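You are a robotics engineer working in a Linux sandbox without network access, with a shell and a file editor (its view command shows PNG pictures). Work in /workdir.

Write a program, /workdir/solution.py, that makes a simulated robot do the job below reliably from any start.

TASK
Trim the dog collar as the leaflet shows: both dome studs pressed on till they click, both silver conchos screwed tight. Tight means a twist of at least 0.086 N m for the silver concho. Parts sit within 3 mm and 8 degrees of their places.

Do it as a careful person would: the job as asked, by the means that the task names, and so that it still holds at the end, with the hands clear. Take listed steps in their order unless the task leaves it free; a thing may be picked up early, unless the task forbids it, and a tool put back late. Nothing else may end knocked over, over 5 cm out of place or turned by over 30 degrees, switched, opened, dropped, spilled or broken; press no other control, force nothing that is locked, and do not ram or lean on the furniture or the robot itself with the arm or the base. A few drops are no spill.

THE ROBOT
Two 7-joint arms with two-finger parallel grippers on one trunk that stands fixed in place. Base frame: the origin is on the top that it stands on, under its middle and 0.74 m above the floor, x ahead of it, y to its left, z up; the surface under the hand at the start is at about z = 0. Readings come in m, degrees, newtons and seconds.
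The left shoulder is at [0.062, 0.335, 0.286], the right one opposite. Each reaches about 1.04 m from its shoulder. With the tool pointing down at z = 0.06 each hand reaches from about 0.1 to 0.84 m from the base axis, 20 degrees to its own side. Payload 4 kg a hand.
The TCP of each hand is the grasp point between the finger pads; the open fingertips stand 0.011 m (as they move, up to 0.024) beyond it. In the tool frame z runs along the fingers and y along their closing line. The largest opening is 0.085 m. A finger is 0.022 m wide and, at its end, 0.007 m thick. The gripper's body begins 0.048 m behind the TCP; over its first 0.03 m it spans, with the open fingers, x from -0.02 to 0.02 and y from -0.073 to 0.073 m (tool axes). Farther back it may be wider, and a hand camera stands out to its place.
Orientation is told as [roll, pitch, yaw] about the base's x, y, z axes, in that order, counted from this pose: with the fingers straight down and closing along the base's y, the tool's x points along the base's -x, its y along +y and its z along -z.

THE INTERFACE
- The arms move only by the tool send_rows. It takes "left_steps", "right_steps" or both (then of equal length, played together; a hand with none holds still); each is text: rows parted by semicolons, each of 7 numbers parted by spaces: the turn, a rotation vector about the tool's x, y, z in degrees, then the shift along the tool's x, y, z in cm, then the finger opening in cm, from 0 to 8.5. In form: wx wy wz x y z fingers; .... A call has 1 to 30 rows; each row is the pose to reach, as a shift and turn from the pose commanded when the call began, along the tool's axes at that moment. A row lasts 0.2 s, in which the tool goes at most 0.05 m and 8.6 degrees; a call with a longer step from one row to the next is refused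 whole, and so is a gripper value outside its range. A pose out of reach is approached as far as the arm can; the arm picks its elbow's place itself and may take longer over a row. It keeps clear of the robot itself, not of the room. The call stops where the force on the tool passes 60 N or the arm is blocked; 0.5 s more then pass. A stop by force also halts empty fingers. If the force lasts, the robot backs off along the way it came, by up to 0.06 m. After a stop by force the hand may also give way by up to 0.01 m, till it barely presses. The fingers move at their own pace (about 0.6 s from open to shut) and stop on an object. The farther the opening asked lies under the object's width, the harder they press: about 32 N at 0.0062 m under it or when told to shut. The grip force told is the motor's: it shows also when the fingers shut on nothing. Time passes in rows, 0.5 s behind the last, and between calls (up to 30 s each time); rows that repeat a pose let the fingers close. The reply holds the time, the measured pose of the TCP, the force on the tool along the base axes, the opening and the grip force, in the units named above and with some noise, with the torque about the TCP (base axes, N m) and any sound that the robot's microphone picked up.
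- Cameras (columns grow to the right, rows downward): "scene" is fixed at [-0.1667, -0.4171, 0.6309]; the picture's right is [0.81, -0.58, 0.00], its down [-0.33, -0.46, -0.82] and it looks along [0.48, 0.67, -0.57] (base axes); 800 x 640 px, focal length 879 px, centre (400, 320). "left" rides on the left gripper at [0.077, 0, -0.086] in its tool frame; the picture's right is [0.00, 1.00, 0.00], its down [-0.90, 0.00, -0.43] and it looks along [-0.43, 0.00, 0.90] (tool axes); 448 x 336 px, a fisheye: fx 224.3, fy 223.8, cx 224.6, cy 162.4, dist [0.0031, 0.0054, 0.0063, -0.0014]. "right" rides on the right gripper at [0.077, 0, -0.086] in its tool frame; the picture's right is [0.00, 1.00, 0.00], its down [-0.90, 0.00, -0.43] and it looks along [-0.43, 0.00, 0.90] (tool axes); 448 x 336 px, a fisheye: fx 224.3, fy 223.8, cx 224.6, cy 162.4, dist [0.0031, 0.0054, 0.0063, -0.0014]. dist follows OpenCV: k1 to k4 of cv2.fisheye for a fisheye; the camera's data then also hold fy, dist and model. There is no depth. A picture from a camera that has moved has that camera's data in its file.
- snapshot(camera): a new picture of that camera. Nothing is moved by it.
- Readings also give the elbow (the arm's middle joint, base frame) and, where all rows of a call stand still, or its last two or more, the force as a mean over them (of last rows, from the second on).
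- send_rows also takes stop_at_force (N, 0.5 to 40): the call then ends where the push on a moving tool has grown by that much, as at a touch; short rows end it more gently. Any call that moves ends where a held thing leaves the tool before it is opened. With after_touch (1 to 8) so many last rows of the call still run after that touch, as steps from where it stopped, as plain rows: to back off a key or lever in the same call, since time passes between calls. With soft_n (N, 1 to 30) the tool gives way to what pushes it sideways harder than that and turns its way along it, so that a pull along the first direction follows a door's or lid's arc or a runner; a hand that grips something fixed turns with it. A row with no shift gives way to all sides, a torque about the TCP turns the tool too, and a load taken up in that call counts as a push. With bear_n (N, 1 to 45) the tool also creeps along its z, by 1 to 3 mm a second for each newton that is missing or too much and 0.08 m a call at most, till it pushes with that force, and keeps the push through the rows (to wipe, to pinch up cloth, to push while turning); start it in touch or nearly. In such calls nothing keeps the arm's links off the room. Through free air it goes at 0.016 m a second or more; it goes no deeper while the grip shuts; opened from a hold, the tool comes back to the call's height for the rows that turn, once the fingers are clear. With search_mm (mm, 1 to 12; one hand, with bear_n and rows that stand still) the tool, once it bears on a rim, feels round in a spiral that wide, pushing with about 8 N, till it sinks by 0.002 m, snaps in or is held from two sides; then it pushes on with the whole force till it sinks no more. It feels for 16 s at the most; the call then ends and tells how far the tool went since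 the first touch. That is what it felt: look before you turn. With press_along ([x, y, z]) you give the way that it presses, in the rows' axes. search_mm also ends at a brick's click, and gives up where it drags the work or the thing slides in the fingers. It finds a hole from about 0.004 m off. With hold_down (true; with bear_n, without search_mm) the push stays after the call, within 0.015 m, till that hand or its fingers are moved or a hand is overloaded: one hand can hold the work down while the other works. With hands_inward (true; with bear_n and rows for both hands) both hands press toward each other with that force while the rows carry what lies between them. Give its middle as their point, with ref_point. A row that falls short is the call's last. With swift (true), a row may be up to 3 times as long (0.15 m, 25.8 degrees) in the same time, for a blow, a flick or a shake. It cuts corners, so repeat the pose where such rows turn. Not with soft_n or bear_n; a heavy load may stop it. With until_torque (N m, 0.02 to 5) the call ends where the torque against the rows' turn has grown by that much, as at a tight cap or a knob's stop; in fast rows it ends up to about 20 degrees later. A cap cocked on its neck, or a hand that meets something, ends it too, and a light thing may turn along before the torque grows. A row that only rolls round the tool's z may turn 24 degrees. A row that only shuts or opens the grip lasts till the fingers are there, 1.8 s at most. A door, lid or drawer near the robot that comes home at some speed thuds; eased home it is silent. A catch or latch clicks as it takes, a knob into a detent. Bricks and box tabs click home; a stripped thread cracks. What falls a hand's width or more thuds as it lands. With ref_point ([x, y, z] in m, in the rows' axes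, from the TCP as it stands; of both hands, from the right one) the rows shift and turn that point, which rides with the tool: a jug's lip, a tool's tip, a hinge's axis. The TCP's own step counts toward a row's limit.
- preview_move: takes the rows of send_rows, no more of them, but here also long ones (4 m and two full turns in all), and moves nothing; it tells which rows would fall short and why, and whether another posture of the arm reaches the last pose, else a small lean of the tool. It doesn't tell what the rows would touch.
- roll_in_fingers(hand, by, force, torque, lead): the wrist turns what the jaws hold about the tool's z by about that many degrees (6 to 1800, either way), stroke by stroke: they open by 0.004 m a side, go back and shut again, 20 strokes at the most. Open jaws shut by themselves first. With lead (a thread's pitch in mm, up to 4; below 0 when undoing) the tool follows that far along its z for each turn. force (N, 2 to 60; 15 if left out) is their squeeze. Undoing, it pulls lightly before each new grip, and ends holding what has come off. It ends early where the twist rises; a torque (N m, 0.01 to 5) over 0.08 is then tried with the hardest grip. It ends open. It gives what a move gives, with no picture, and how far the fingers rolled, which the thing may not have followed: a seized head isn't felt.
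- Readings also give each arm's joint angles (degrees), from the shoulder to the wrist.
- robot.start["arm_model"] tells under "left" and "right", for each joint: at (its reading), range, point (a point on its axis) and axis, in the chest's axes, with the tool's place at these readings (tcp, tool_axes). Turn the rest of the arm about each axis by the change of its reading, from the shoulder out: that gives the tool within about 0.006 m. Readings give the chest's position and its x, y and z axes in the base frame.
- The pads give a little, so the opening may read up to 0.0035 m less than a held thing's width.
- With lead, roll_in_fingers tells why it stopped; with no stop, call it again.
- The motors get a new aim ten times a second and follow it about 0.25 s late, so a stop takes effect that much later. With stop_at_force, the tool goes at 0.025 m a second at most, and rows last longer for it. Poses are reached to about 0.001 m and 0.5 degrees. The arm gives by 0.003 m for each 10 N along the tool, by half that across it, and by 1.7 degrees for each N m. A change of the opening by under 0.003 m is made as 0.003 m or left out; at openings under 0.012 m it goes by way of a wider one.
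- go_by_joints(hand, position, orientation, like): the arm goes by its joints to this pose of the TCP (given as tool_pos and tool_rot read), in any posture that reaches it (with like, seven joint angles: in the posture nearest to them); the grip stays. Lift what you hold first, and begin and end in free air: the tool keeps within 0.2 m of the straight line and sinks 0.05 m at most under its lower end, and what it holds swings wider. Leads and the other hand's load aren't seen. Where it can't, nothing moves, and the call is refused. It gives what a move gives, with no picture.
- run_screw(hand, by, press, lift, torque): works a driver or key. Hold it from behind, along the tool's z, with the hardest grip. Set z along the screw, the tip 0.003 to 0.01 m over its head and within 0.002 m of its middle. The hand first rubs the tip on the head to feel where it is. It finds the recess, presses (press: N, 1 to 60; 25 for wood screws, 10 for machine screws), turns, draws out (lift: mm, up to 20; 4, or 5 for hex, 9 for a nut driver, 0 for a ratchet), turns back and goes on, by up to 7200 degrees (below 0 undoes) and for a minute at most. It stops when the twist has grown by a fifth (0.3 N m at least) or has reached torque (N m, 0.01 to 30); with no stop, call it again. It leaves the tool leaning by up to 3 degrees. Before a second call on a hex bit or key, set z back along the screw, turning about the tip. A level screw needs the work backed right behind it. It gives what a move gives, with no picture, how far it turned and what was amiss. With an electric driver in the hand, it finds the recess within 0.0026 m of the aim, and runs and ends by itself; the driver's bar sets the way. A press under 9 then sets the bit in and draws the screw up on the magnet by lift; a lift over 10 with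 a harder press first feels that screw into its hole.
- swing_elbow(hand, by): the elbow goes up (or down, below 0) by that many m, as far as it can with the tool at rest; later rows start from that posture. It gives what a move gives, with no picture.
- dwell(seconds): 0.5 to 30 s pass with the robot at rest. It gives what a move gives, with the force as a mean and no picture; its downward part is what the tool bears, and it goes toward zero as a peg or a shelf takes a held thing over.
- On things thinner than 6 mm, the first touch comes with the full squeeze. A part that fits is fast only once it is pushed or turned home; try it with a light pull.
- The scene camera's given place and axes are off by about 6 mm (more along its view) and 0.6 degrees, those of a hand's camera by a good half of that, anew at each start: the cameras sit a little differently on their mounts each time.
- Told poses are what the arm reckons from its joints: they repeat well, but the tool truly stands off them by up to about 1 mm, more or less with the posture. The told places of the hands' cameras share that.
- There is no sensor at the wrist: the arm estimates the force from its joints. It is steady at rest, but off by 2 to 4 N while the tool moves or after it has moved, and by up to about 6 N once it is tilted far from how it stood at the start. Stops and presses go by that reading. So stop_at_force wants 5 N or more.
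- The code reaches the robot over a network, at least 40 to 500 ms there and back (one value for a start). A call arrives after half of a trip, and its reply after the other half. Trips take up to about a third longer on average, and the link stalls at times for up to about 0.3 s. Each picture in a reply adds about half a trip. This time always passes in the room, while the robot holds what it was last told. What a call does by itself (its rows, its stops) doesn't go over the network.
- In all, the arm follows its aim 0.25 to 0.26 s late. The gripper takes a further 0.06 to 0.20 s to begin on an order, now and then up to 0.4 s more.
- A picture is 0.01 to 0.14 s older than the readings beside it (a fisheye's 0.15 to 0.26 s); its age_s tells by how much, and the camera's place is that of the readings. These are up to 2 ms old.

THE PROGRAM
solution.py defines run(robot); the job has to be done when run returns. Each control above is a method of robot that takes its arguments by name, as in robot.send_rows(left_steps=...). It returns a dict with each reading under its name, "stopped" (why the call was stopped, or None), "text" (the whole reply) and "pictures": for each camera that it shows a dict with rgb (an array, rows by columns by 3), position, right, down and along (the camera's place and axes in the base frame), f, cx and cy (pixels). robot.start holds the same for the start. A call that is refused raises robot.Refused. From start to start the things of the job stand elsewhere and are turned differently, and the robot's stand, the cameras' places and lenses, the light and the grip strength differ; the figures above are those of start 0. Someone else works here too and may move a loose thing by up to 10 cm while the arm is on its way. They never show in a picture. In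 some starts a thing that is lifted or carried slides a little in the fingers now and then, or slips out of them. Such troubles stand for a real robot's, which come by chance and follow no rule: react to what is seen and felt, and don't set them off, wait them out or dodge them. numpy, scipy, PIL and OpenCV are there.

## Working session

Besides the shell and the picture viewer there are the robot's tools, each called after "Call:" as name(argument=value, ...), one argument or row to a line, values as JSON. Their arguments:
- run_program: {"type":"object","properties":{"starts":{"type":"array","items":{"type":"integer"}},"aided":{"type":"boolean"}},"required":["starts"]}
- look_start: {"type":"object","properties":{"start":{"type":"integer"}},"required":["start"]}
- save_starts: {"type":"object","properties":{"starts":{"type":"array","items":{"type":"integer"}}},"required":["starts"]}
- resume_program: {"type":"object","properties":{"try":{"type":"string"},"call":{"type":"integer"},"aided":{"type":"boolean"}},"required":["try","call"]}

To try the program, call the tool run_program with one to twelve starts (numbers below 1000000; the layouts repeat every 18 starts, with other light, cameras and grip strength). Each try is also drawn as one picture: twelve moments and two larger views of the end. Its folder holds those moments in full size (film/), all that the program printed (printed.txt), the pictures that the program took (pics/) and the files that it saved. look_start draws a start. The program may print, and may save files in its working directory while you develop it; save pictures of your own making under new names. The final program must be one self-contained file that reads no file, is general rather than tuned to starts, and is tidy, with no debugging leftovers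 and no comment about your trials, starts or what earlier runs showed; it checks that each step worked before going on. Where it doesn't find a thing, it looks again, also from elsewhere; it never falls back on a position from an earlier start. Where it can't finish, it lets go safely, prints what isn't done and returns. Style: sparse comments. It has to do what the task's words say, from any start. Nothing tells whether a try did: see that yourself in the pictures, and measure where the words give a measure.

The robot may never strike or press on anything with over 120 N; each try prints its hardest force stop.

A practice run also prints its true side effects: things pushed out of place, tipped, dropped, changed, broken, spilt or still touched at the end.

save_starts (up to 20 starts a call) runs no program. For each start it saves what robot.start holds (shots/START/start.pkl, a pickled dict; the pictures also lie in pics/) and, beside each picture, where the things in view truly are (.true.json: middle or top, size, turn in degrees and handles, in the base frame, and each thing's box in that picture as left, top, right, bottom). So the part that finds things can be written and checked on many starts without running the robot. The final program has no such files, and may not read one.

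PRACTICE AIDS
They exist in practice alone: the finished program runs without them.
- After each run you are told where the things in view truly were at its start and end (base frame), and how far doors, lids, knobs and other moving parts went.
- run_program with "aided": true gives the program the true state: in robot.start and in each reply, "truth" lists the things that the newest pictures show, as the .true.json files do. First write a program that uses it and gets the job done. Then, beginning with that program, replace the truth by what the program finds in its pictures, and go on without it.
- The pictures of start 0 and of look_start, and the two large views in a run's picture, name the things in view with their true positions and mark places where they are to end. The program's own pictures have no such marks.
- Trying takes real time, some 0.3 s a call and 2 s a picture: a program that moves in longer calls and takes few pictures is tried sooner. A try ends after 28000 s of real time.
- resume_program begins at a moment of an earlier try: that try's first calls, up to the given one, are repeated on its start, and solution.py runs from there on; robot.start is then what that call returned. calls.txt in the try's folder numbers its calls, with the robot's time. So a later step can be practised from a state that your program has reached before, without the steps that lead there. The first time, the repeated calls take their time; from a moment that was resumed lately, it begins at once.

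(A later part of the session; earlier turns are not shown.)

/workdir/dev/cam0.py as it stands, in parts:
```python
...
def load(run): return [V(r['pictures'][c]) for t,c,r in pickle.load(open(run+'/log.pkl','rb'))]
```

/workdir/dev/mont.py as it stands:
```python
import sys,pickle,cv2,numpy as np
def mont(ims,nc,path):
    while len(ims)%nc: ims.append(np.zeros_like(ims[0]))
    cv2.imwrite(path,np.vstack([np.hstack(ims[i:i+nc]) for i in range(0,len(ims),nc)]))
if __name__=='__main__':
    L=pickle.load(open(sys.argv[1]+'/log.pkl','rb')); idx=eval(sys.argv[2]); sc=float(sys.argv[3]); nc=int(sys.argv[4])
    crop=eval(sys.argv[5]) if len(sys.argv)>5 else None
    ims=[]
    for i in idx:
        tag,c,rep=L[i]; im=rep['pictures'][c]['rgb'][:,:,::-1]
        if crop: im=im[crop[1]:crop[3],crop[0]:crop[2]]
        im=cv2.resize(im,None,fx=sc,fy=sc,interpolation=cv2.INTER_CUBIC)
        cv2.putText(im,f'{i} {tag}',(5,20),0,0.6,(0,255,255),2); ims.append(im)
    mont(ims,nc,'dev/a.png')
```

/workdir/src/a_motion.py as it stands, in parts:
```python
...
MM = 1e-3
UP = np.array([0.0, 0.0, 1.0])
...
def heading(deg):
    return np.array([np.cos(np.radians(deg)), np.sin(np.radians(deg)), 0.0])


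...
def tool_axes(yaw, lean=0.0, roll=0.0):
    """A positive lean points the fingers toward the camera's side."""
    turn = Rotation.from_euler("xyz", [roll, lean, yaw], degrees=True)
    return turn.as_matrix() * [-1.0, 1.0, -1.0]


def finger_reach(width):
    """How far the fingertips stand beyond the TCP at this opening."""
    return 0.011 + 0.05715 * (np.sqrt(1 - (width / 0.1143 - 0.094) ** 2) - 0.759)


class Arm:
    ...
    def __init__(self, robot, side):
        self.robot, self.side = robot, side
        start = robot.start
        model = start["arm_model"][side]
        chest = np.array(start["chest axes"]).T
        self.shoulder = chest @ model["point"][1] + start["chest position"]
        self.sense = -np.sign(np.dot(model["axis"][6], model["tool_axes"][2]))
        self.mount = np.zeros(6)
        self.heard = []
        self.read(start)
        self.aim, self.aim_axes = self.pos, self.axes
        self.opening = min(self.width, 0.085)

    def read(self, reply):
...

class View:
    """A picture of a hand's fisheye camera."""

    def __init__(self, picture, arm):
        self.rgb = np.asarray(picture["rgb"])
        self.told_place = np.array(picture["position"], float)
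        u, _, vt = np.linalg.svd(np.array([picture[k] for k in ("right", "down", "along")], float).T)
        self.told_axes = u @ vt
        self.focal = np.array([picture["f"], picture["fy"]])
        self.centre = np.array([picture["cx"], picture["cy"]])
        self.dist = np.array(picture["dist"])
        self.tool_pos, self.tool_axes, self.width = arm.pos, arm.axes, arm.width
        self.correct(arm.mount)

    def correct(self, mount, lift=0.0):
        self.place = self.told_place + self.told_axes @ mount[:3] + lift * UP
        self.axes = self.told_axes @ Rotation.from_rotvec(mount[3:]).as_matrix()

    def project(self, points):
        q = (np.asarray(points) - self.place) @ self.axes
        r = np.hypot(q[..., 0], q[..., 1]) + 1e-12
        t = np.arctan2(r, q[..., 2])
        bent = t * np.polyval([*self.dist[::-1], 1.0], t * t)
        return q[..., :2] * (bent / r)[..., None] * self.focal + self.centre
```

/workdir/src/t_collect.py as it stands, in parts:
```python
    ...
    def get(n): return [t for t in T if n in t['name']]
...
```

View /workdir/dev/b.png

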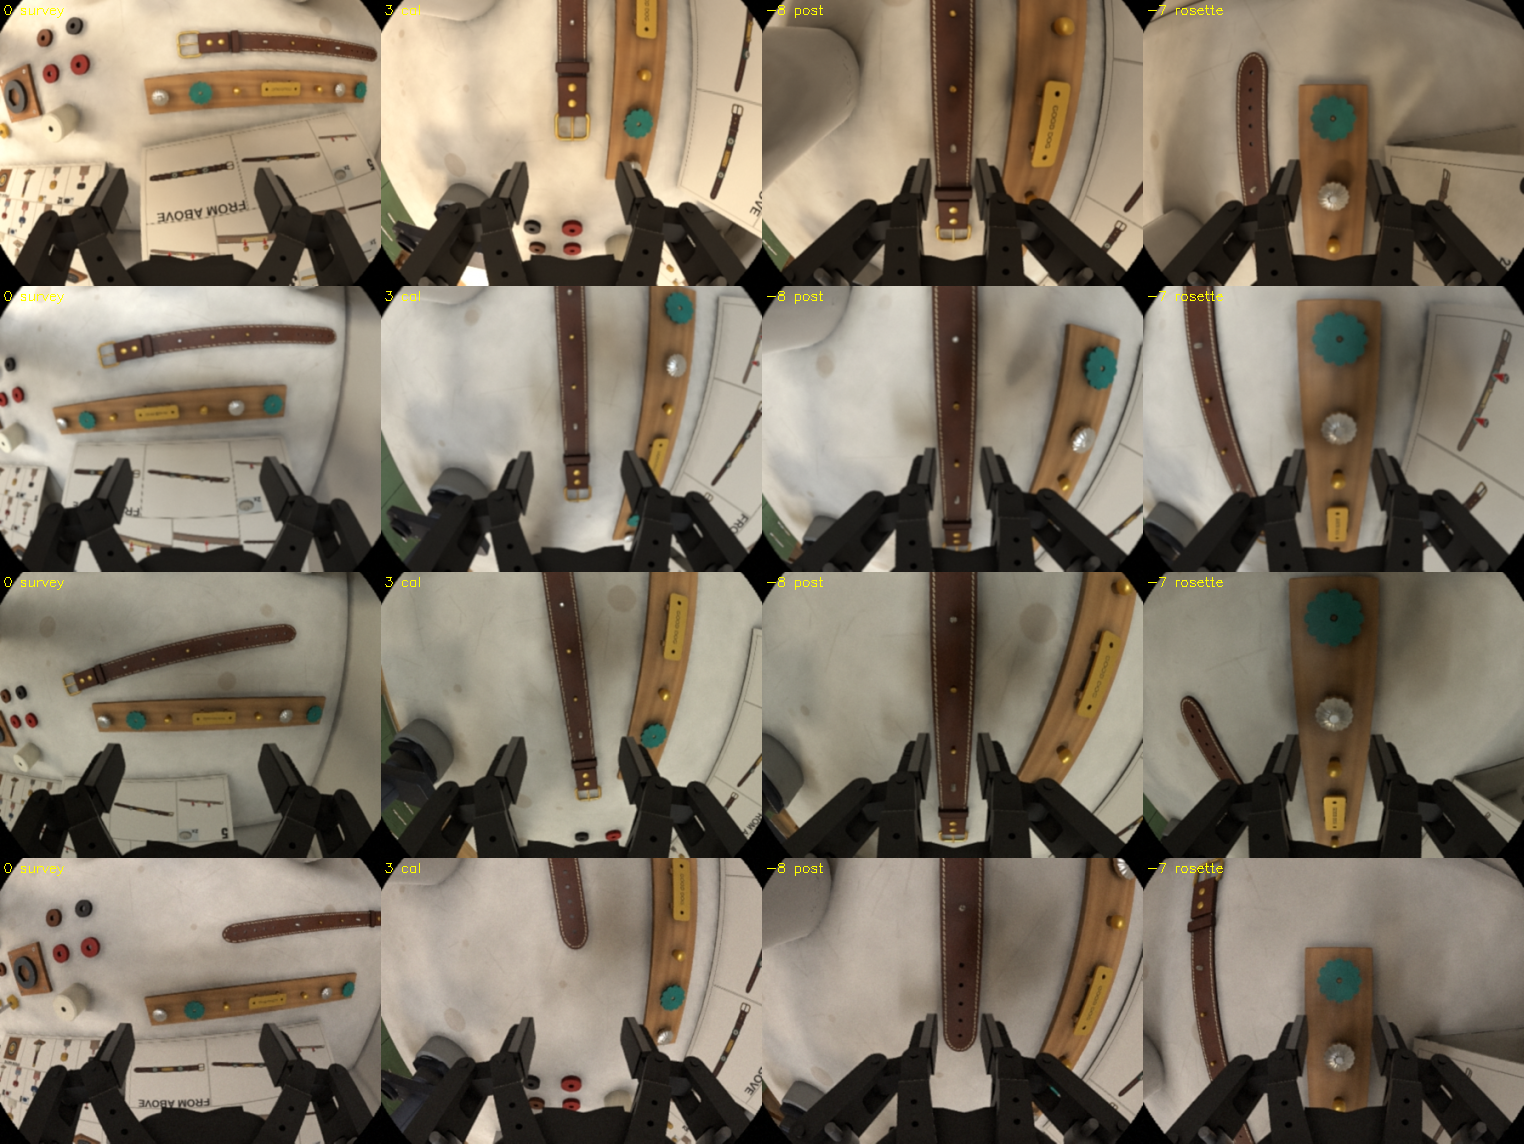

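View /workdir/dev/a.png

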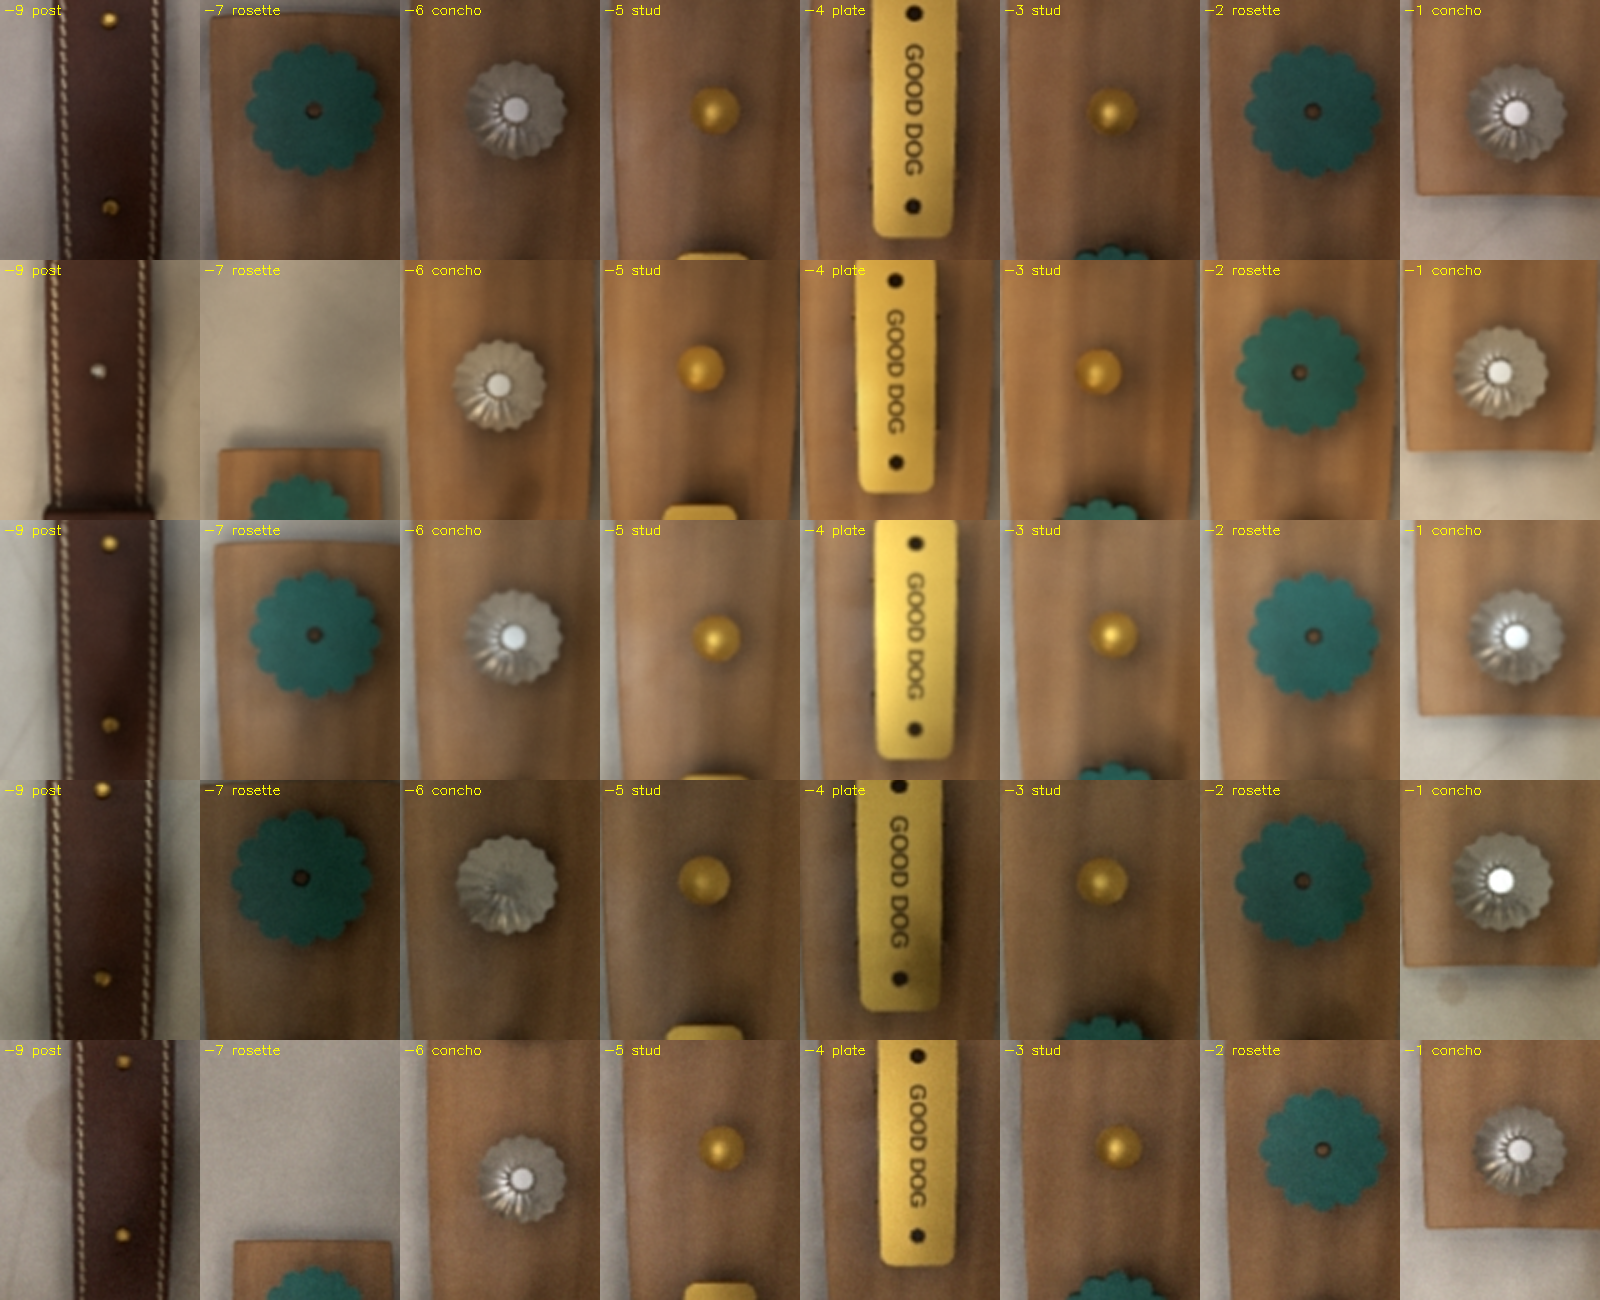

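```bash
cd /workdir; python3 - <<'E'
s=open('src/a_motion.py').read()
s=s[:s.index('class View:')]
open('src/a_motion.py','w').write(s)
E
cat > src/b_vision.py <<'E'
def soft(x, edge, width):
    return np.clip((x - edge) / width + 0.5, 0.0, 1.0)


def placed(points, pose):
    """Points of a thing that lies at pose = (x, y, z, yaw)."""
    u = heading(pose[3])
    return np.asarray(points) @ np.array([u, np.cross(UP, u), UP]) + pose[:3]


def sample(image, uv):
    uv = uv.astype(np.float32)
    return cv2.remap(image, uv[..., 0], uv[..., 1], cv2.INTER_LINEAR)


class View:
    """A picture of a hand's fisheye camera."""

    def __init__(self, picture, arm):
        self.told_place = np.array(picture["position"], float)
        u, _, vt = np.linalg.svd(np.array([picture[k] for k in ("right", "down", "along")], float).T)
        self.told_axes = u @ vt
        self.focal = np.array([picture["f"], picture["fy"]])
        self.centre = np.array([picture["cx"], picture["cy"]])
        self.dist = np.array(picture["dist"])
        self.tool_pos, self.tool_axes = arm.pos, arm.axes
        self.correct(arm.mount)
        rgb = cv2.GaussianBlur(np.asarray(picture["rgb"], np.float32), (0, 0), 0.6)
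        self.clear = self.unhidden(rgb.shape, arm.width)
        tone = np.log(rgb + 8.0)
        seen = tone[self.clear > 0]
        self.tone = tone - np.median(seen[seen[:, 2] >= np.median(seen[:, 2])], axis=0)

    def correct(self, mount, lift=0.0):
        self.place = self.told_place + self.told_axes @ mount[:3] + lift * UP
        self.axes = self.told_axes @ Rotation.from_rotvec(mount[3:]).as_matrix()

    def project(self, points):
        q = (np.asarray(points) - self.place) @ self.axes
        r = np.hypot(q[..., 0], q[..., 1]) + 1e-12
        t = np.arctan2(r, q[..., 2])
        bent = t * np.polyval([*self.dist[::-1], 1.0], t * t)
        return q[..., :2] * (bent / r)[..., None] * self.focal + self.centre

    def unhidden(self, shape, width):
        """Mask of the pixels that neither the gripper nor the lens rim covers."""
        mask = np.zeros(shape[:2], np.uint8)
        cv2.circle(mask, tuple(int(c) for c in self.centre), int(1.07 * self.focal[0]), 1, -1)
        mask[:3], mask[:, :3], mask[:, -3:] = 0, 0, 0
        w, tip = width / 2, finger_reach(width)
        boxes = [(0.012, s * w, s * (w + 0.011), tip + MM, tip - 0.040) for s in (-1, 1)]
        boxes += [(0.020, s * (w + 0.004), s * 0.2, tip - 0.034, -0.07) for s in (-1, 1)]
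        boxes += [(0.032, -0.06, 0.06, -0.048, -0.07)]
        for x, y0, y1, z0, z1 in boxes:
            corners = [(a, b, c) for a in (-x, x) for b in np.linspace(y0, y1, 4) for c in (z0, z1)]
            uv = self.project(np.array(corners) @ self.tool_axes.T + self.tool_pos)
            cv2.fillConvexPoly(mask, cv2.convexHull(np.round(uv).astype(np.int32)), 0)
        return mask.astype(np.float32)

    def plan(self, grid):
        """Colour classes at these points of the room."""
        uv = self.project(grid)
        tone, seen = sample(self.tone, uv), sample(self.clear, uv) > 0.99
        light = tone.mean(-1)
        red, yellow = tone[..., 0] - tone[..., 1], tone[..., 1] - tone[..., 2]
        golden = soft(yellow - 1.2 * red, 0.24, 0.16) * soft(yellow, 0.33, 0.15) * soft(red, -0.1, 0.1)
        leather = soft(red - yellow, 0.06, 0.1) * soft(red, 0.17, 0.1) * soft(light, -0.6, 0.3)
        classes = dict(
            seen=np.ones_like(light), brass=golden, leather=leather, teal=soft(-red, 0.3, 0.2),
            wood=soft(red + yellow, 0.35, 0.2) * soft(red, 0.12, 0.1) * (1 - golden) * (1 - leather),
            grey=soft(-np.hypot(red, yellow), -0.22, 0.12) * soft(light, -1.2, 0.3))
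        return {name: (layer * seen).astype(np.float32) for name, layer in classes.items()}

    def outline(self, corners):
        """Points on the silhouette of a convex solid and their outward normals in the picture."""
        rays = corners - self.place
        flat = (rays[:, :2] / -rays[:, 2:]).astype(np.float32)
        hull = cv2.convexHull(flat, clockwise=False, returnPoints=False)[:, 0]
        ring, flat = corners[np.r_[hull, hull[0]]], flat[np.r_[hull, hull[0]]]
        run = np.r_[0, np.cumsum(np.linalg.norm(np.diff(flat, axis=0), axis=1))]
        count = int(np.clip(run[-1] * self.focal[0] / 2.5, 12, 160))
        marks = (np.arange(count) + 0.5) / count * run[-1]
        along = lambda s: np.stack([np.interp(s, run, c, period=run[-1]) for c in ring.T], -1)
        tangent = self.project(along(marks + 0.002)) - self.project(along(marks - 0.002))
        tangent /= np.linalg.norm(tangent, axis=1, keepdims=True) + 1e-9
        return along(marks), tangent[:, ::-1] * [-1, 1]

    def contrast(self, uv, normals, sign):
        """Strength of an edge across the normals; sign +1 for a bright inside, -1 dark, 0 any."""
        step = sample(self.tone, uv - 0.8 * normals) - sample(self.tone, uv + 0.8 * normals)
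        strength = sign * step.mean(-1) if sign else np.linalg.norm(step, axis=-1) / 1.5
        return strength * (sample(self.clear, uv) > 0.99)

    def edges(self, points, normals, sign, search):
        """Shift an outline by up to search pixels to where it fits; then find each point's edge."""
        uv = self.project(points)
        if search:
            span = np.arange(-search, search + 0.1, 1.0)
            shifts = np.stack(np.meshgrid(span, span), -1).reshape(-1, 2)
            shifts = shifts[np.linalg.norm(shifts, axis=1) <= search + 0.5]
            strength = self.contrast(uv + shifts[:, None], normals, sign)
            score = np.sqrt(np.clip(strength, 0, 0.6) + 0.01).mean(1)
            uv = uv + shifts[np.argmax(score - 0.01 * (shifts ** 2).sum(1) / search ** 2)]
        steps = np.arange(-2.5, 2.6, 0.5)
        strength = self.contrast(uv[:, None] + steps[:, None] * normals[:, None], normals[:, None], sign)
        peak = np.argmax(strength * np.exp(-steps ** 2 / 12), axis=1).clip(1, len(steps) - 2)
        rows = np.arange(len(uv))
        a, b, c = (strength[rows, peak + k] for k in (-1, 0, 1))
        fine = (0.5 * (a - c) / np.minimum(a - 2 * b + c, -1e-6)).clip(-1, 1)
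        good = (b > 0.05) & (abs(peak - 5) < 4) & (a != 0) & (c != 0)
        return uv + (steps[peak] + 0.5 * fine)[:, None] * normals, good, sample(self.clear, uv[None])[0] > 0.99


def turned(profile, x=0.0):
    """A solid of revolution from (radius, height) pairs in mm."""
    return np.array([r * heading(a) + [x, 0, z] for r, z in profile for a in range(0, 360, 10)]) * MM


def slab(x0, x1, half, z0, z1, round_=0.5):
    """A box with rounded corners, in mm."""
    rim = [heading(a) * round_ + [x1 - round_ if abs(a) < 90 else x0 + round_, np.sign(a) * (half - round_), 0]
           for a in np.arange(-175, 180, 10)]
    return np.array([p + z * UP for p in rim for z in (z0, z1)]) * MM


class Fit:
    """Edge points of a thing's solids in one picture, and the pose that explains them."""

    def __init__(self, view, solids, pose):
        self.view, self.solids, self.pose = view, solids, np.array(pose, float)
        self.support = {}

    def observe(self, search, names=None):
        found, back = [], np.array([0, 0, 0, -self.pose[3]])
        for name, (corners, sign) in self.solids.items():
            if names and name not in names:
                continue
            points, normals = self.view.outline(placed(corners, self.pose))
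            uv, good, seen = self.view.edges(points, normals, sign, search)
            self.support[name] = good.sum() / max(seen.sum(), 0.5 * len(good))
            if good.sum() >= max(8, 0.4 * seen.sum()):
                local = placed(points - self.pose[:3], back)
                found.append((name, local[good], normals[good], uv[good]))
        self.found = found

    def misses(self, pose):
        """Pixel errors; blur makes a shape look larger or smaller, so that part is left out."""
        errors = [np.zeros(1)]
        for _, local, normals, uv in self.found:
            error = ((self.view.project(placed(local, pose)) - uv) * normals).sum(1)
            closed = max(0.0, 1 - 2.5 * np.linalg.norm(normals.mean(0)))
            errors.append((error - closed * error.mean()) * min(1.0, np.sqrt(40 / len(error))))
        return np.concatenate(errors)

    def solve(self, spread):
        """Refine the pose; spread is how far (x, y, z, yaw) may be off."""
        start, spread = self.pose, np.asarray(spread, float)
        cost = lambda x: np.r_[self.misses(start + x * spread), 0.5 * x]
        self.pose = start + spread * least_squares(cost, np.zeros(4), loss="soft_l1", f_scale=0.5).x
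        self.error = np.median(abs(self.misses(self.pose)))
        return self


STRAP_TOP = 4.3
BRASS_POST, STEEL_POST = 27.0, 76.0
COLLAR = {"strap": (slab(-183, 209, 16, 0, STRAP_TOP, 15), -1)}
COLLAR.update({("hole", x): (turned([(2.0, STRAP_TOP)], x), -1) for x in range(120, 189, 17)})
COLLAR.update({("rivet", x): (turned([(4.3, 9.0)], x), 1) for x in (-167, -149)})
COLLAR.update({("post", x): (turned([(2, STRAP_TOP), (2, 11.3), (1.2, 12.3)], x), 1)
               for x in (-STEEL_POST, -BRASS_POST, BRASS_POST, STEEL_POST)})
SOLIDS = {
    "plate": {"body": (slab(-36, 36, 11, 0, 2.4, 3.5), 0)},
    "stud": {"body": (turned([(6.5, 0), (6.5, 5.5), (5.6, 7.8), (3.2, 9.4), (0.5, 10)]), 0)},
    "rosette": {"body": (turned([(17.4, 0), (17.4, 4)]), 0)},
    "concho": {"body": (turned([(11.2, 0), (11.2, 5.5), (3, 11)]), 0)},
}
COLLAR_STENCIL = [("leather", -183, 209, 14, 2.0), ("leather", -210, 235, 27, -1.0),
                  ("leather", -183, 209, 20, 1.0), ("seen", -183, 209, 14, -0.5),
                  ("brass", -218, -143, 23, 4.0)]
BOARD_STENCIL = [("wood", -222, 222, 28, 2.0), ("wood", -245, 245, 46, -1.0),
                 ("wood", -226, 226, 34, 1.0), ("seen", -222, 222, 28, -0.5)]


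def floor_grid(middle, half, z, pixel):
    x, y = (np.arange(-round(h / pixel), round(h / pixel) + 1) * pixel for h in half)
    return np.stack([*np.meshgrid(x + middle[0], y + middle[1], indexing="ij"), np.full((len(x), len(y)), z)], -1)


def scan(layers, grid, stencil, yaws, allowed=True):
    """The pose where a stencil of (class, x0, x1, half width, weight) boxes in mm fits best."""
    pixel = grid[1, 0, 0] - grid[0, 0, 0]
    size = max(np.hypot(max(-x0, x1), half) for _, x0, x1, half, _ in stencil) * MM
    cells = floor_grid((0, 0), (size, size), 0.0, pixel)
    ideal = stencil[0][4] * (stencil[0][2] - stencil[0][1]) * 2 * stencil[0][3] * (MM / pixel) ** 2
    best = (-np.inf, None)
    for yaw in yaws:
        u, v = cells @ heading(yaw), abs(cells @ heading(yaw + 90))
        kernels = {}
        for name, x0, x1, half, weight in stencil:
            box = soft(u, x0 * MM, pixel) * soft(-u, -x1 * MM, pixel) * soft(-v, -half * MM, pixel)
            kernels[name] = kernels.get(name, 0) + weight * box
        score = sum(cv2.filter2D(layers[name], -1, k, borderType=cv2.BORDER_CONSTANT)
                    for name, k in kernels.items()) / ideal * allowed
        cell = np.unravel_index(np.argmax(score), score.shape)
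        if score[cell] > best[0]:
            best = (score[cell], np.r_[grid[cell], yaw])
    return best


def find_bar(views, stencil, z, yaws):
    """A long thing anywhere on the bench: (score, pose)."""
    for middle, half, pixel in (((0.3, 0.15), (0.35, 0.65), 4 * MM), (None, (0.26, 0.26), 2 * MM)):
        grid = floor_grid(pose[:2] if middle is None else middle, half, z, pixel)
        score, pose = scan(merged(views, grid), grid, stencil, yaws)
        yaws = pose[3] + np.arange(-3, 3.1, 0.5)
    return score, pose


def merged(views, grid):
    """Colour classes from several pictures, the steepest view weighing most."""
    total, weights = {}, 1e-9
    for view in views:
        layers = view.plan(grid)
        rays = grid - view.place
        weight = layers["seen"] * (rays[..., 2] ** 2 / (rays ** 2).sum(-1)) ** 6
        weights = weights + weight
        for name, layer in layers.items():
            total[name] = total.get(name, 0) + weight * layer
    return {name: (layer / weights).astype(np.float32) for name, layer in total.items()}


def fit_collar(view, pose, hidden=(), rough=False):
    """Refine the collar's pose; hidden lists the posts that a part covers."""
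    fit = Fit(view, {k: v for k, v in COLLAR.items() if k == "strap" or k[1] not in hidden}, pose)
    height = 6 * MM if rough else 0.5 * MM
    for search in (8, 2):
        fit.observe(search, ["strap"])
        fit.solve([5 * MM, 5 * MM, height / 3, 2.0])
    for search in (7, 2, 0):
        fit.observe(search)
        fit.solve([3 * MM, 3 * MM, height, 1.0])
    return fit


def fit_part(view, kind, pose, search=12):
    fit = Fit(view, SOLIDS[kind], pose)
    for pixels in (search, 2, 0):
        fit.observe(pixels)
        fit.solve([10 * MM, 10 * MM, 0.0, 5.0 * (kind == "plate")])
    return fit


def calibrate(views, fits):
    """How the camera really sits on the hand, from the collar seen at several turns of the wrist."""
    first = np.median([f.pose for f in fits], axis=0) * [1, 1, 0, 1]
    spread = np.r_[[5 * MM] * 3, [0.01] * 3, 10 * MM, 10 * MM, 0.0, 2.0]

    def cost(x):
        errors = [0.3 * x]
        for fit in fits:
            fit.view.correct((x * spread)[:6])
            errors.append(fit.misses(first + (x * spread)[6:]))
        return np.concatenate(errors)

    x = np.zeros(10)
    for search in (3, 0, None):
        x = least_squares(cost, x, loss="soft_l1", f_scale=0.5).x
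        error = np.median(abs(cost(x)))
        for fit in fits:
            fit.pose = first + (x * spread)[6:]
            if search is not None:
                fit.observe(search)
    return (x * spread)[:6], fits[0].pose, error


E
cat > dev/off.py <<'E'
import sys,pickle,types,time
sys.path.insert(0,'/workdir/dev')
from mont import mont
exec(open('/workdir/src/a_motion.py').read()); exec(open('/workdir/src/b_vision.py').read())
np.set_printoptions(precision=2,suppress=True,linewidth=170)
def views(run,mount=None):
    L=pickle.load(open(f'/workdir/runs/{run}/views.pkl','rb')); out=[]
    for l in L:
        v=View(l['pic'],types.SimpleNamespace(pos=l['pos'],axes=l['axes'],width=l['width'],mount=l['mount'] if mount is None else mount)); v.tag=l['tag']; v.truth=l['truth']; v.rgb=l['pic']['rgb']; v.n=l['n']; out.append(v)
    return out
def draw(fit,sc=2):
    v=fit.view; im=cv2.resize(v.rgb[:,:,::-1],None,fx=sc,fy=sc,interpolation=cv2.INTER_CUBIC)
    m=cv2.resize(v.clear,None,fx=sc,fy=sc,interpolation=cv2.INTER_NEAREST); im[m<.5,0]=120
    for name,(c,s) in fit.solids.items():
        P,_=v.outline(placed(c,fit.pose))
        for p in v.project(P): cv2.circle(im,tuple(np.round((p+.5)*sc-.5).astype(int)),0,(0,0,255),-1)
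    for name,l,n,uv in fit.found:
        for p in uv: cv2.circle(im,tuple(np.round((p+.5)*sc-.5).astype(int)),0,(0,255,0),-1)
    return im
def mm(p): return np.r_[np.array(p[:3])*1e3,p[3:]]
E
cat > dev/t4.py <<'E'
exec(open('/workdir/dev/off.py').read())
ims=[]
for run in ('012_start8','014_start1','014_start2','014_start7','014_start16'):
    V=views(run); sv=[v for v in V if v.tag=='survey']; cal=[v for v in V if v.tag=='cal']
    T={t['name']:t for t in sv[0].truth}
    t=time.time(); s,p=find_bar(sv,COLLAR_STENCIL,.004,np.arange(0,360,4)); s2,b=find_bar(sv,BOARD_STENCIL,.008,np.arange(-180,0,4))
    c=T['dog collar']; print(run,round(s,2),mm(p),mm(np.r_[c['centre']+.0035*heading(c['yaw']),c['yaw']]),round(s2,2),mm(b),T['peg board']['centre'],T['peg board']['yaw'],round(time.time()-t,1))
    p[2]=0; fits=[fit_collar(v,p,rough=True) for v in cal]
    for f in fits: print('   ',mm(f.pose),round(f.error,2),len(f.found))
    m,pose,err=calibrate(cal,fits); print('  mount',m[:3]*1e3,np.degrees(m[3:]),mm(pose),err,round(time.time()-t,1))
    for v in V:
        v.correct(m)
        if v.tag in('cal','post'):
            f=fit_collar(v,pose); print('   ',v.tag,mm(f.pose-pose),round(f.error,2),len(f.found))
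    ims+= [draw(fits[0]),draw(fits[3])] if run in('014_start2','014_start16') else []
mont(ims,2,'/workdir/dev/a.png')
E
python3 dev/t4.py
```

```text
012_start8 0.32 [ 464.  -102.     4.   284.5] [218.04  64.9    6.   124.  ] 0.43 [404.   82.    8.  -90.5] [0.405, 0.08, 0.01] -90.0 1.4
    [ 464.  -102.     0.   284.5] 0.0 0
    [ 464.  -102.     0.   284.5] 0.0 0
    [457.16 -97.48  -9.53 278.75] 0.53 1
    [ 464.  -102.     0.   284.5] 0.0 0
    [ 464.  -102.     0.   284.5] 0.0 0
    [ 464.  -102.     0.   284.5] 0.0 0
  mount [3.73 0.36 1.42] [-0.26  0.02 -0.47] [440.34 -98.27   0.   272.21] 0.24606579791555191 1.7
    cal [0. 0. 0. 0.] 0.0 0
    cal [0. 0. 0. 0.] 0.0 0
    cal [-4.16  7.1   1.4  -1.34] 0.35 2
    cal [0. 0. 0. 0.] 0.0 0
    cal [0. 0. 0. 0.] 0.0 0
    cal [0. 0. 0. 0.] 0.0 0
    post [ 0.03  6.73  0.74 -0.57] 0.51 1
    post [0. 0. 0. 0.] 0.0 0
    post [0. 0. 0. 0.] 0.0 0
014_start1 0.19 [186. 464.   4. 113.] [180.  342.5   6.   90. ] 0.5 [254. 292.   8. -90.] [0.257, 0.293, 0.01] -90.0 1.4
    [177.51 466.74   4.81 112.89] 0.33 1
    [186. 464.   0. 113.] 0.0 0
    [186. 464.   0. 113.] 0.0 0
    [186. 464.   0. 113.] 0.0 0
    [176.07 476.25 -15.76 120.65] 0.42 1
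    [189.76 466.19   1.55 110.67] 0.7 1
  mount [-4.24  4.4  -1.9 ] [ 0.39 -0.4  -0.1 ] [181.05 468.71   0.   112.23] 0.207267880722118 1.7
    cal [0.09 0.19 0.   0.  ] 0.0 0
    cal [ 4.3  -1.23 -0.02  0.74] 0.22 1
    cal [0. 0. 0. 0.] 0.0 0
    cal [0. 0. 0. 0.] 0.0 0
    cal [ 0.25 -9.36 -0.11 -0.04] 0.5 1
    cal [0. 0. 0. 0.] 0.0 0
    post [0. 0. 0. 0.] 0.0 0
    post [0. 0. 0. 0.] 0.0 0
014_start2 0.24 [430.  -62.    4.  310.5] [191.88 203.5    6.    92.  ] 0.49 [304.   82.    8.  -89.5] [0.305, 0.08, 0.01] -90.0 1.4
    [430.  -62.    0.  310.5] 0.0 0
    [430.  -62.    0.  310.5] 0.0 0
    [430.  -62.    0.  310.5] 0.0 0
    [430.  -62.    0.  310.5] 0.0 0
    [430.  -62.    0.  310.5] 0.0 0
    [430.  -62.    0.  310.5] 0.0 0
  mount [0. 0. 0.] [0. 0. 0.] [430.  -62.    0.  310.5] 0.0 1.6
    cal [0. 0. 0. 0.] 0.0 0
    cal [0. 0. 0. 0.] 0.0 0
    cal [0. 0. 0. 0.] 0.0 0
    cal [0. 0. 0. 0.] 0.0 0
    cal [0. 0. 0. 0.] 0.0 0
    cal [0. 0. 0. 0.] 0.0 0
    post [0. 0. 0. 0.] 0.0 0
    post [0. 0. 0. 0.] 0.0 0
    post [0. 0. 0. 0.] 0.0 0
014_start7 0.27 [462.  320.    4.   54.5] [237.51 109.47   6.    98.  ] 0.49 [346.  170.    8.  -92.5] [0.347, 0.172, 0.01] -93.0 1.4
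    [462.  320.    0.   54.5] 0.0 0
    [462.  320.    0.   54.5] 0.0 0
    [462.  320.    0.   54.5] 0.0 0
    [462.  320.    0.   54.5] 0.0 0
    [462.  320.    0.   54.5] 0.0 0
    [462.  320.    0.   54.5] 0.0 0
  mount [0. 0. 0.] [0. 0. 0.] [462.  320.    0.   54.5] 0.0 1.6
    cal [0. 0. 0. 0.] 0.0 0
    cal [0. 0. 0. 0.] 0.0 0
    cal [0. 0. 0. 0.] 0.0 0
    cal [0. 0. 0. 0.] 0.0 0
    cal [0. 0. 0. 0.] 0.0 0
    cal [0. 0. 0. 0.] 0.0 0
    post [0. 0. 0. 0.] 0.0 0
    post [0. 0. 0. 0.] 0.0 0
    post [0. 0. 0. 0.] 0.0 0
014_start16 0.2 [560.  272.    4.    0.5] [205.49 392.53   6.   -82.  ] 0.49 [348. 272.   8. -87.] [0.351, 0.268, 0.01] -87.0 1.4
    [560.  272.    0.    0.5] 0.0 0
    [560.09 271.5    7.39   0.65] 0.3 1
    [560.  272.    0.    0.5] 0.0 0
    [560.  272.    0.    0.5] 0.0 0
    [560.  272.    0.    0.5] 0.0 0
    [563.22 270.92   6.2    0.83] 0.49 1
  mount [-0.47 -0.78  3.65] [ 0.03 -0.04 -0.05] [565.4  271.62   0.     0.51] 0.172914911255023 1.7
    cal [0. 0. 0. 0.] 0.0 0
    cal [ 0.05 -0.16  0.04  0.04] 0.37 1
    cal [ 6.69 -0.23  0.08  0.07] 0.43 1
    cal [0. 0. 0. 0.] 0.0 0
    cal [0. 0. 0. 0.] 0.0 0
    cal [ 0.04  0.93  0.03 -0.26] 0.45 1
    post [0. 0. 0. 0.] 0.0 0
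    post [0. 0. 0. 0.] 0.0 0
    post [ 2.39 -1.3  -0.13  0.12] 0.24 1
```

View /workdir/dev/a.png

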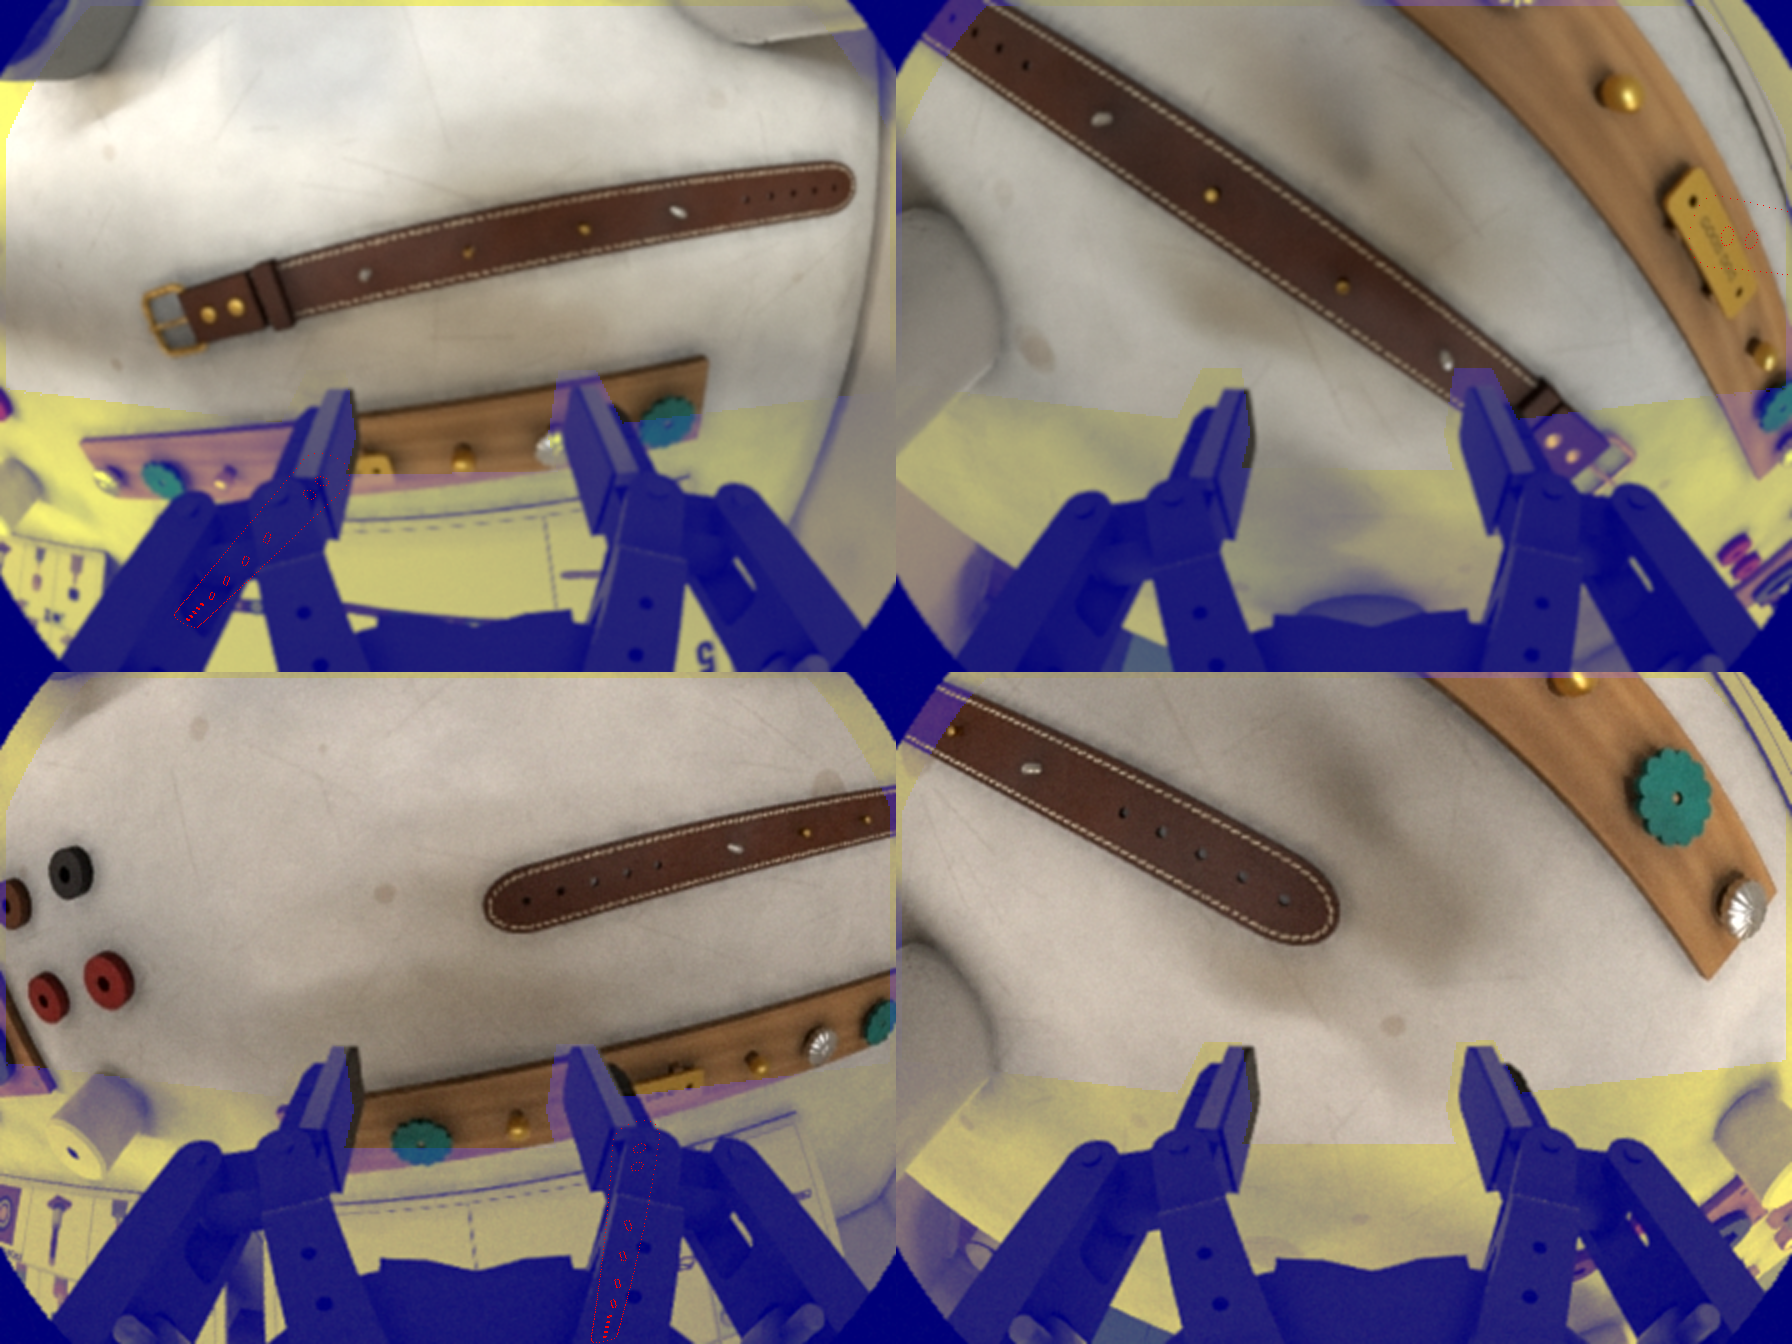

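```bash
cd /workdir; python3 - <<'E'
s=open('src/b_vision.py').read()
i=s.index("        boxes = [(0.012, s * w"); j=s.index("        return mask.astype")
s=s[:i]+'''        pad = [(0.012, w, w + 0.010, tip + MM), (0.012, w, w + 0.016, tip - 0.040)]
        link = [(0.014, w + 0.002, w + 0.024, tip - 0.033), (0.014, 0.008, 0.08, -0.075)]
        body = [(0.016, 0.0, 0.02, -0.052), (0.016, 0.0, 0.02, -0.085)]
        for piece in (pad, link, body):
            for side in (-1, 1):
                corners = [(a, side * y, z) for x, y0, y1, z in piece for a in (-x, x) for y in (y0, y1)]
                uv = self.project(np.array(corners) @ self.tool_axes.T + self.tool_pos)
                cv2.fillConvexPoly(mask, cv2.convexHull(np.round(uv).astype(np.int32)), 0)
'''+s[j:]
s=s.replace('''COLLAR.update({("hole", x): (turned([(2.0, STRAP_TOP)], x), -1) for x in range(120, 189, 17)})\n''','')
s=s.replace('''("seen", -183, 209, 14, -0.5),
                  ("brass", -218, -143, 23, 4.0)]''','''("seen", -183, 209, 14, -0.5)]''')
open('src/b_vision.py','w').write(s)
E
cat > dev/t5.py <<'E'
exec(open('/workdir/dev/off.py').read())
ims=[]
for s in range(18):
    st=pickle.load(open(f'/workdir/shots/{s}/start.pkl','rb'))
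    r,l,y=st['right_tool_rot']
    v=View(st['pictures']['right'],types.SimpleNamespace(pos=np.array(st['right_tool_pos']),axes=tool_axes(y,l,r),width=.085,mount=np.zeros(6)))
    g=floor_grid((.33,.1),(.2,.42),.004,.002); c=v.plan(g)
    im=sum(c[k][...,None]*np.array(col) for k,col in dict(brass=(0,255,255),leather=(0,0,255),teal=(255,255,0),wood=(0,130,0),grey=(90,90,90)).items())
    ims.append(np.clip(im,0,255).astype(np.uint8))
mont(ims,4,'/workdir/dev/a.png')
E
python3 dev/t5.py
```

```text
(no output)
```

View /workdir/dev/a.png

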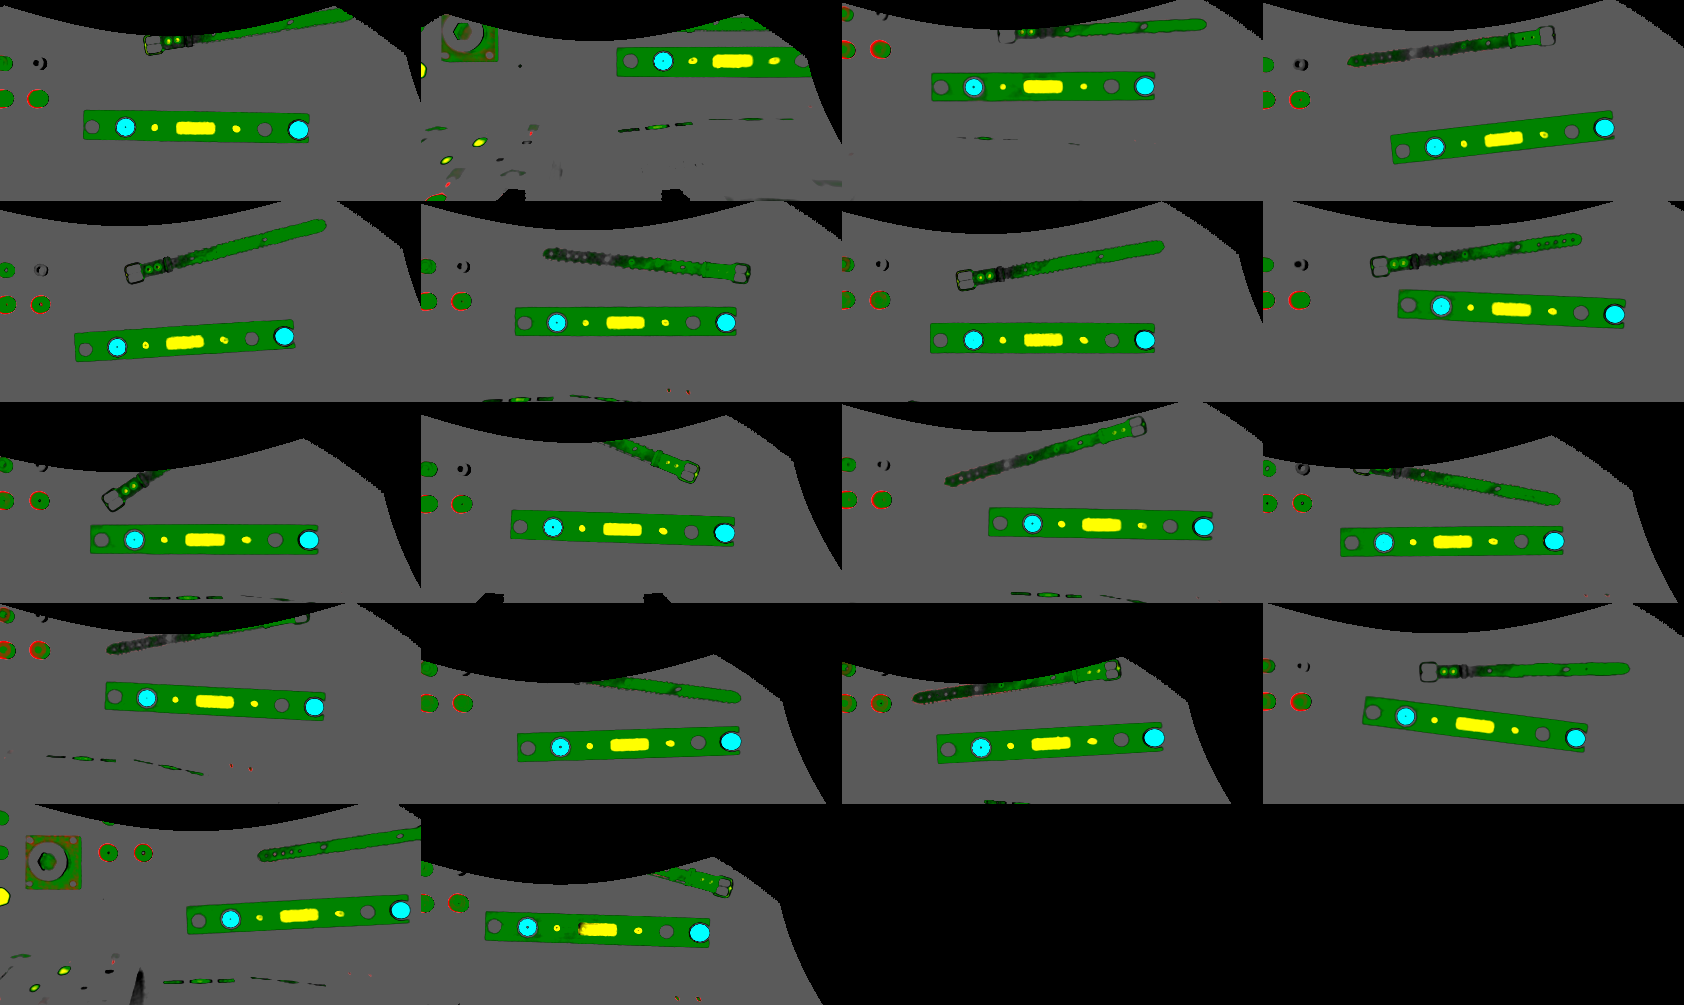

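```bash
cd /workdir; cat > dev/t6.py <<'E'
exec(open('/workdir/dev/off.py').read())
import json
S={k:[] for k in('strap','wood','plate')}
for s in range(18):
    st=pickle.load(open(f'/workdir/shots/{s}/start.pkl','rb'))
    T={}
    for c in('scene','left','right'):
        for x in json.load(open(f'/workdir/shots/{s}/pics/000_{c}.true.json'))['things']: T[x['name']]=x
    for h in('left','right'):
        r,l,y=st[h+'_tool_rot']
        v=View(st['pictures'][h],types.SimpleNamespace(pos=np.array(st[h+'_tool_pos']),axes=tool_axes(y,l,r),width=.085,mount=np.zeros(6)))
        for k,n,xs,off,z in(('strap','dog collar',[-.1,-.05,0,.05,.11],0,.004),('wood','peg board',[-.16,-.1,-.055,.055,.1,.165],0,.008),('plate','brass plate',[-.015,0,.015],0,.019)):
            P=placed([[x,off,0] for x in xs],np.r_[T[n]['centre'][:2],z,T[n]['yaw']]); uv=v.project(P)[None]
            ok=sample(v.clear,uv)[0]>.99; t=sample(v.tone,uv)[0][ok]
            S[k]+=[(a.mean(),a[0]-a[1],a[1]-a[2],a[0]-2*a[1]+a[2],a[1]-a[2]-1.2*(a[0]-a[1])) for a in t]
for k in S: print(k,len(S[k]),'light red yellow r-y brass\n',np.percentile(S[k],[2,10,50,90,98],axis=0))
E
python3 dev/t6.py
```

```text
strap 153 light red yellow r-y brass
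 [[-1.32  0.21  0.02  0.16 -0.33]
 [-1.19  0.24  0.03  0.18 -0.31]
 [-0.99  0.3   0.08  0.22 -0.27]
 [-0.83  0.39  0.17  0.24 -0.24]
 [-0.69  0.43  0.22  0.25 -0.2 ]]
wood 214 light red yellow r-y brass
 [[-0.82 -0.45  0.08 -0.5  -0.04]
 [-0.69  0.18  0.23 -0.23 -0.02]
 [-0.52  0.24  0.3  -0.07  0.02]
 [-0.37  0.26  0.4  -0.03  0.21]
 [-0.27  0.28  0.5  -0.01  0.58]]
plate 107 light red yellow r-y brass
 [[-0.69  0.03  0.4  -0.56  0.37]
 [-0.58  0.14  0.61 -0.53  0.42]
 [-0.42  0.18  0.66 -0.49  0.45]
 [-0.13  0.21  0.72 -0.45  0.49]
 [ 0.08  0.21  0.76 -0.37  0.52]]
```

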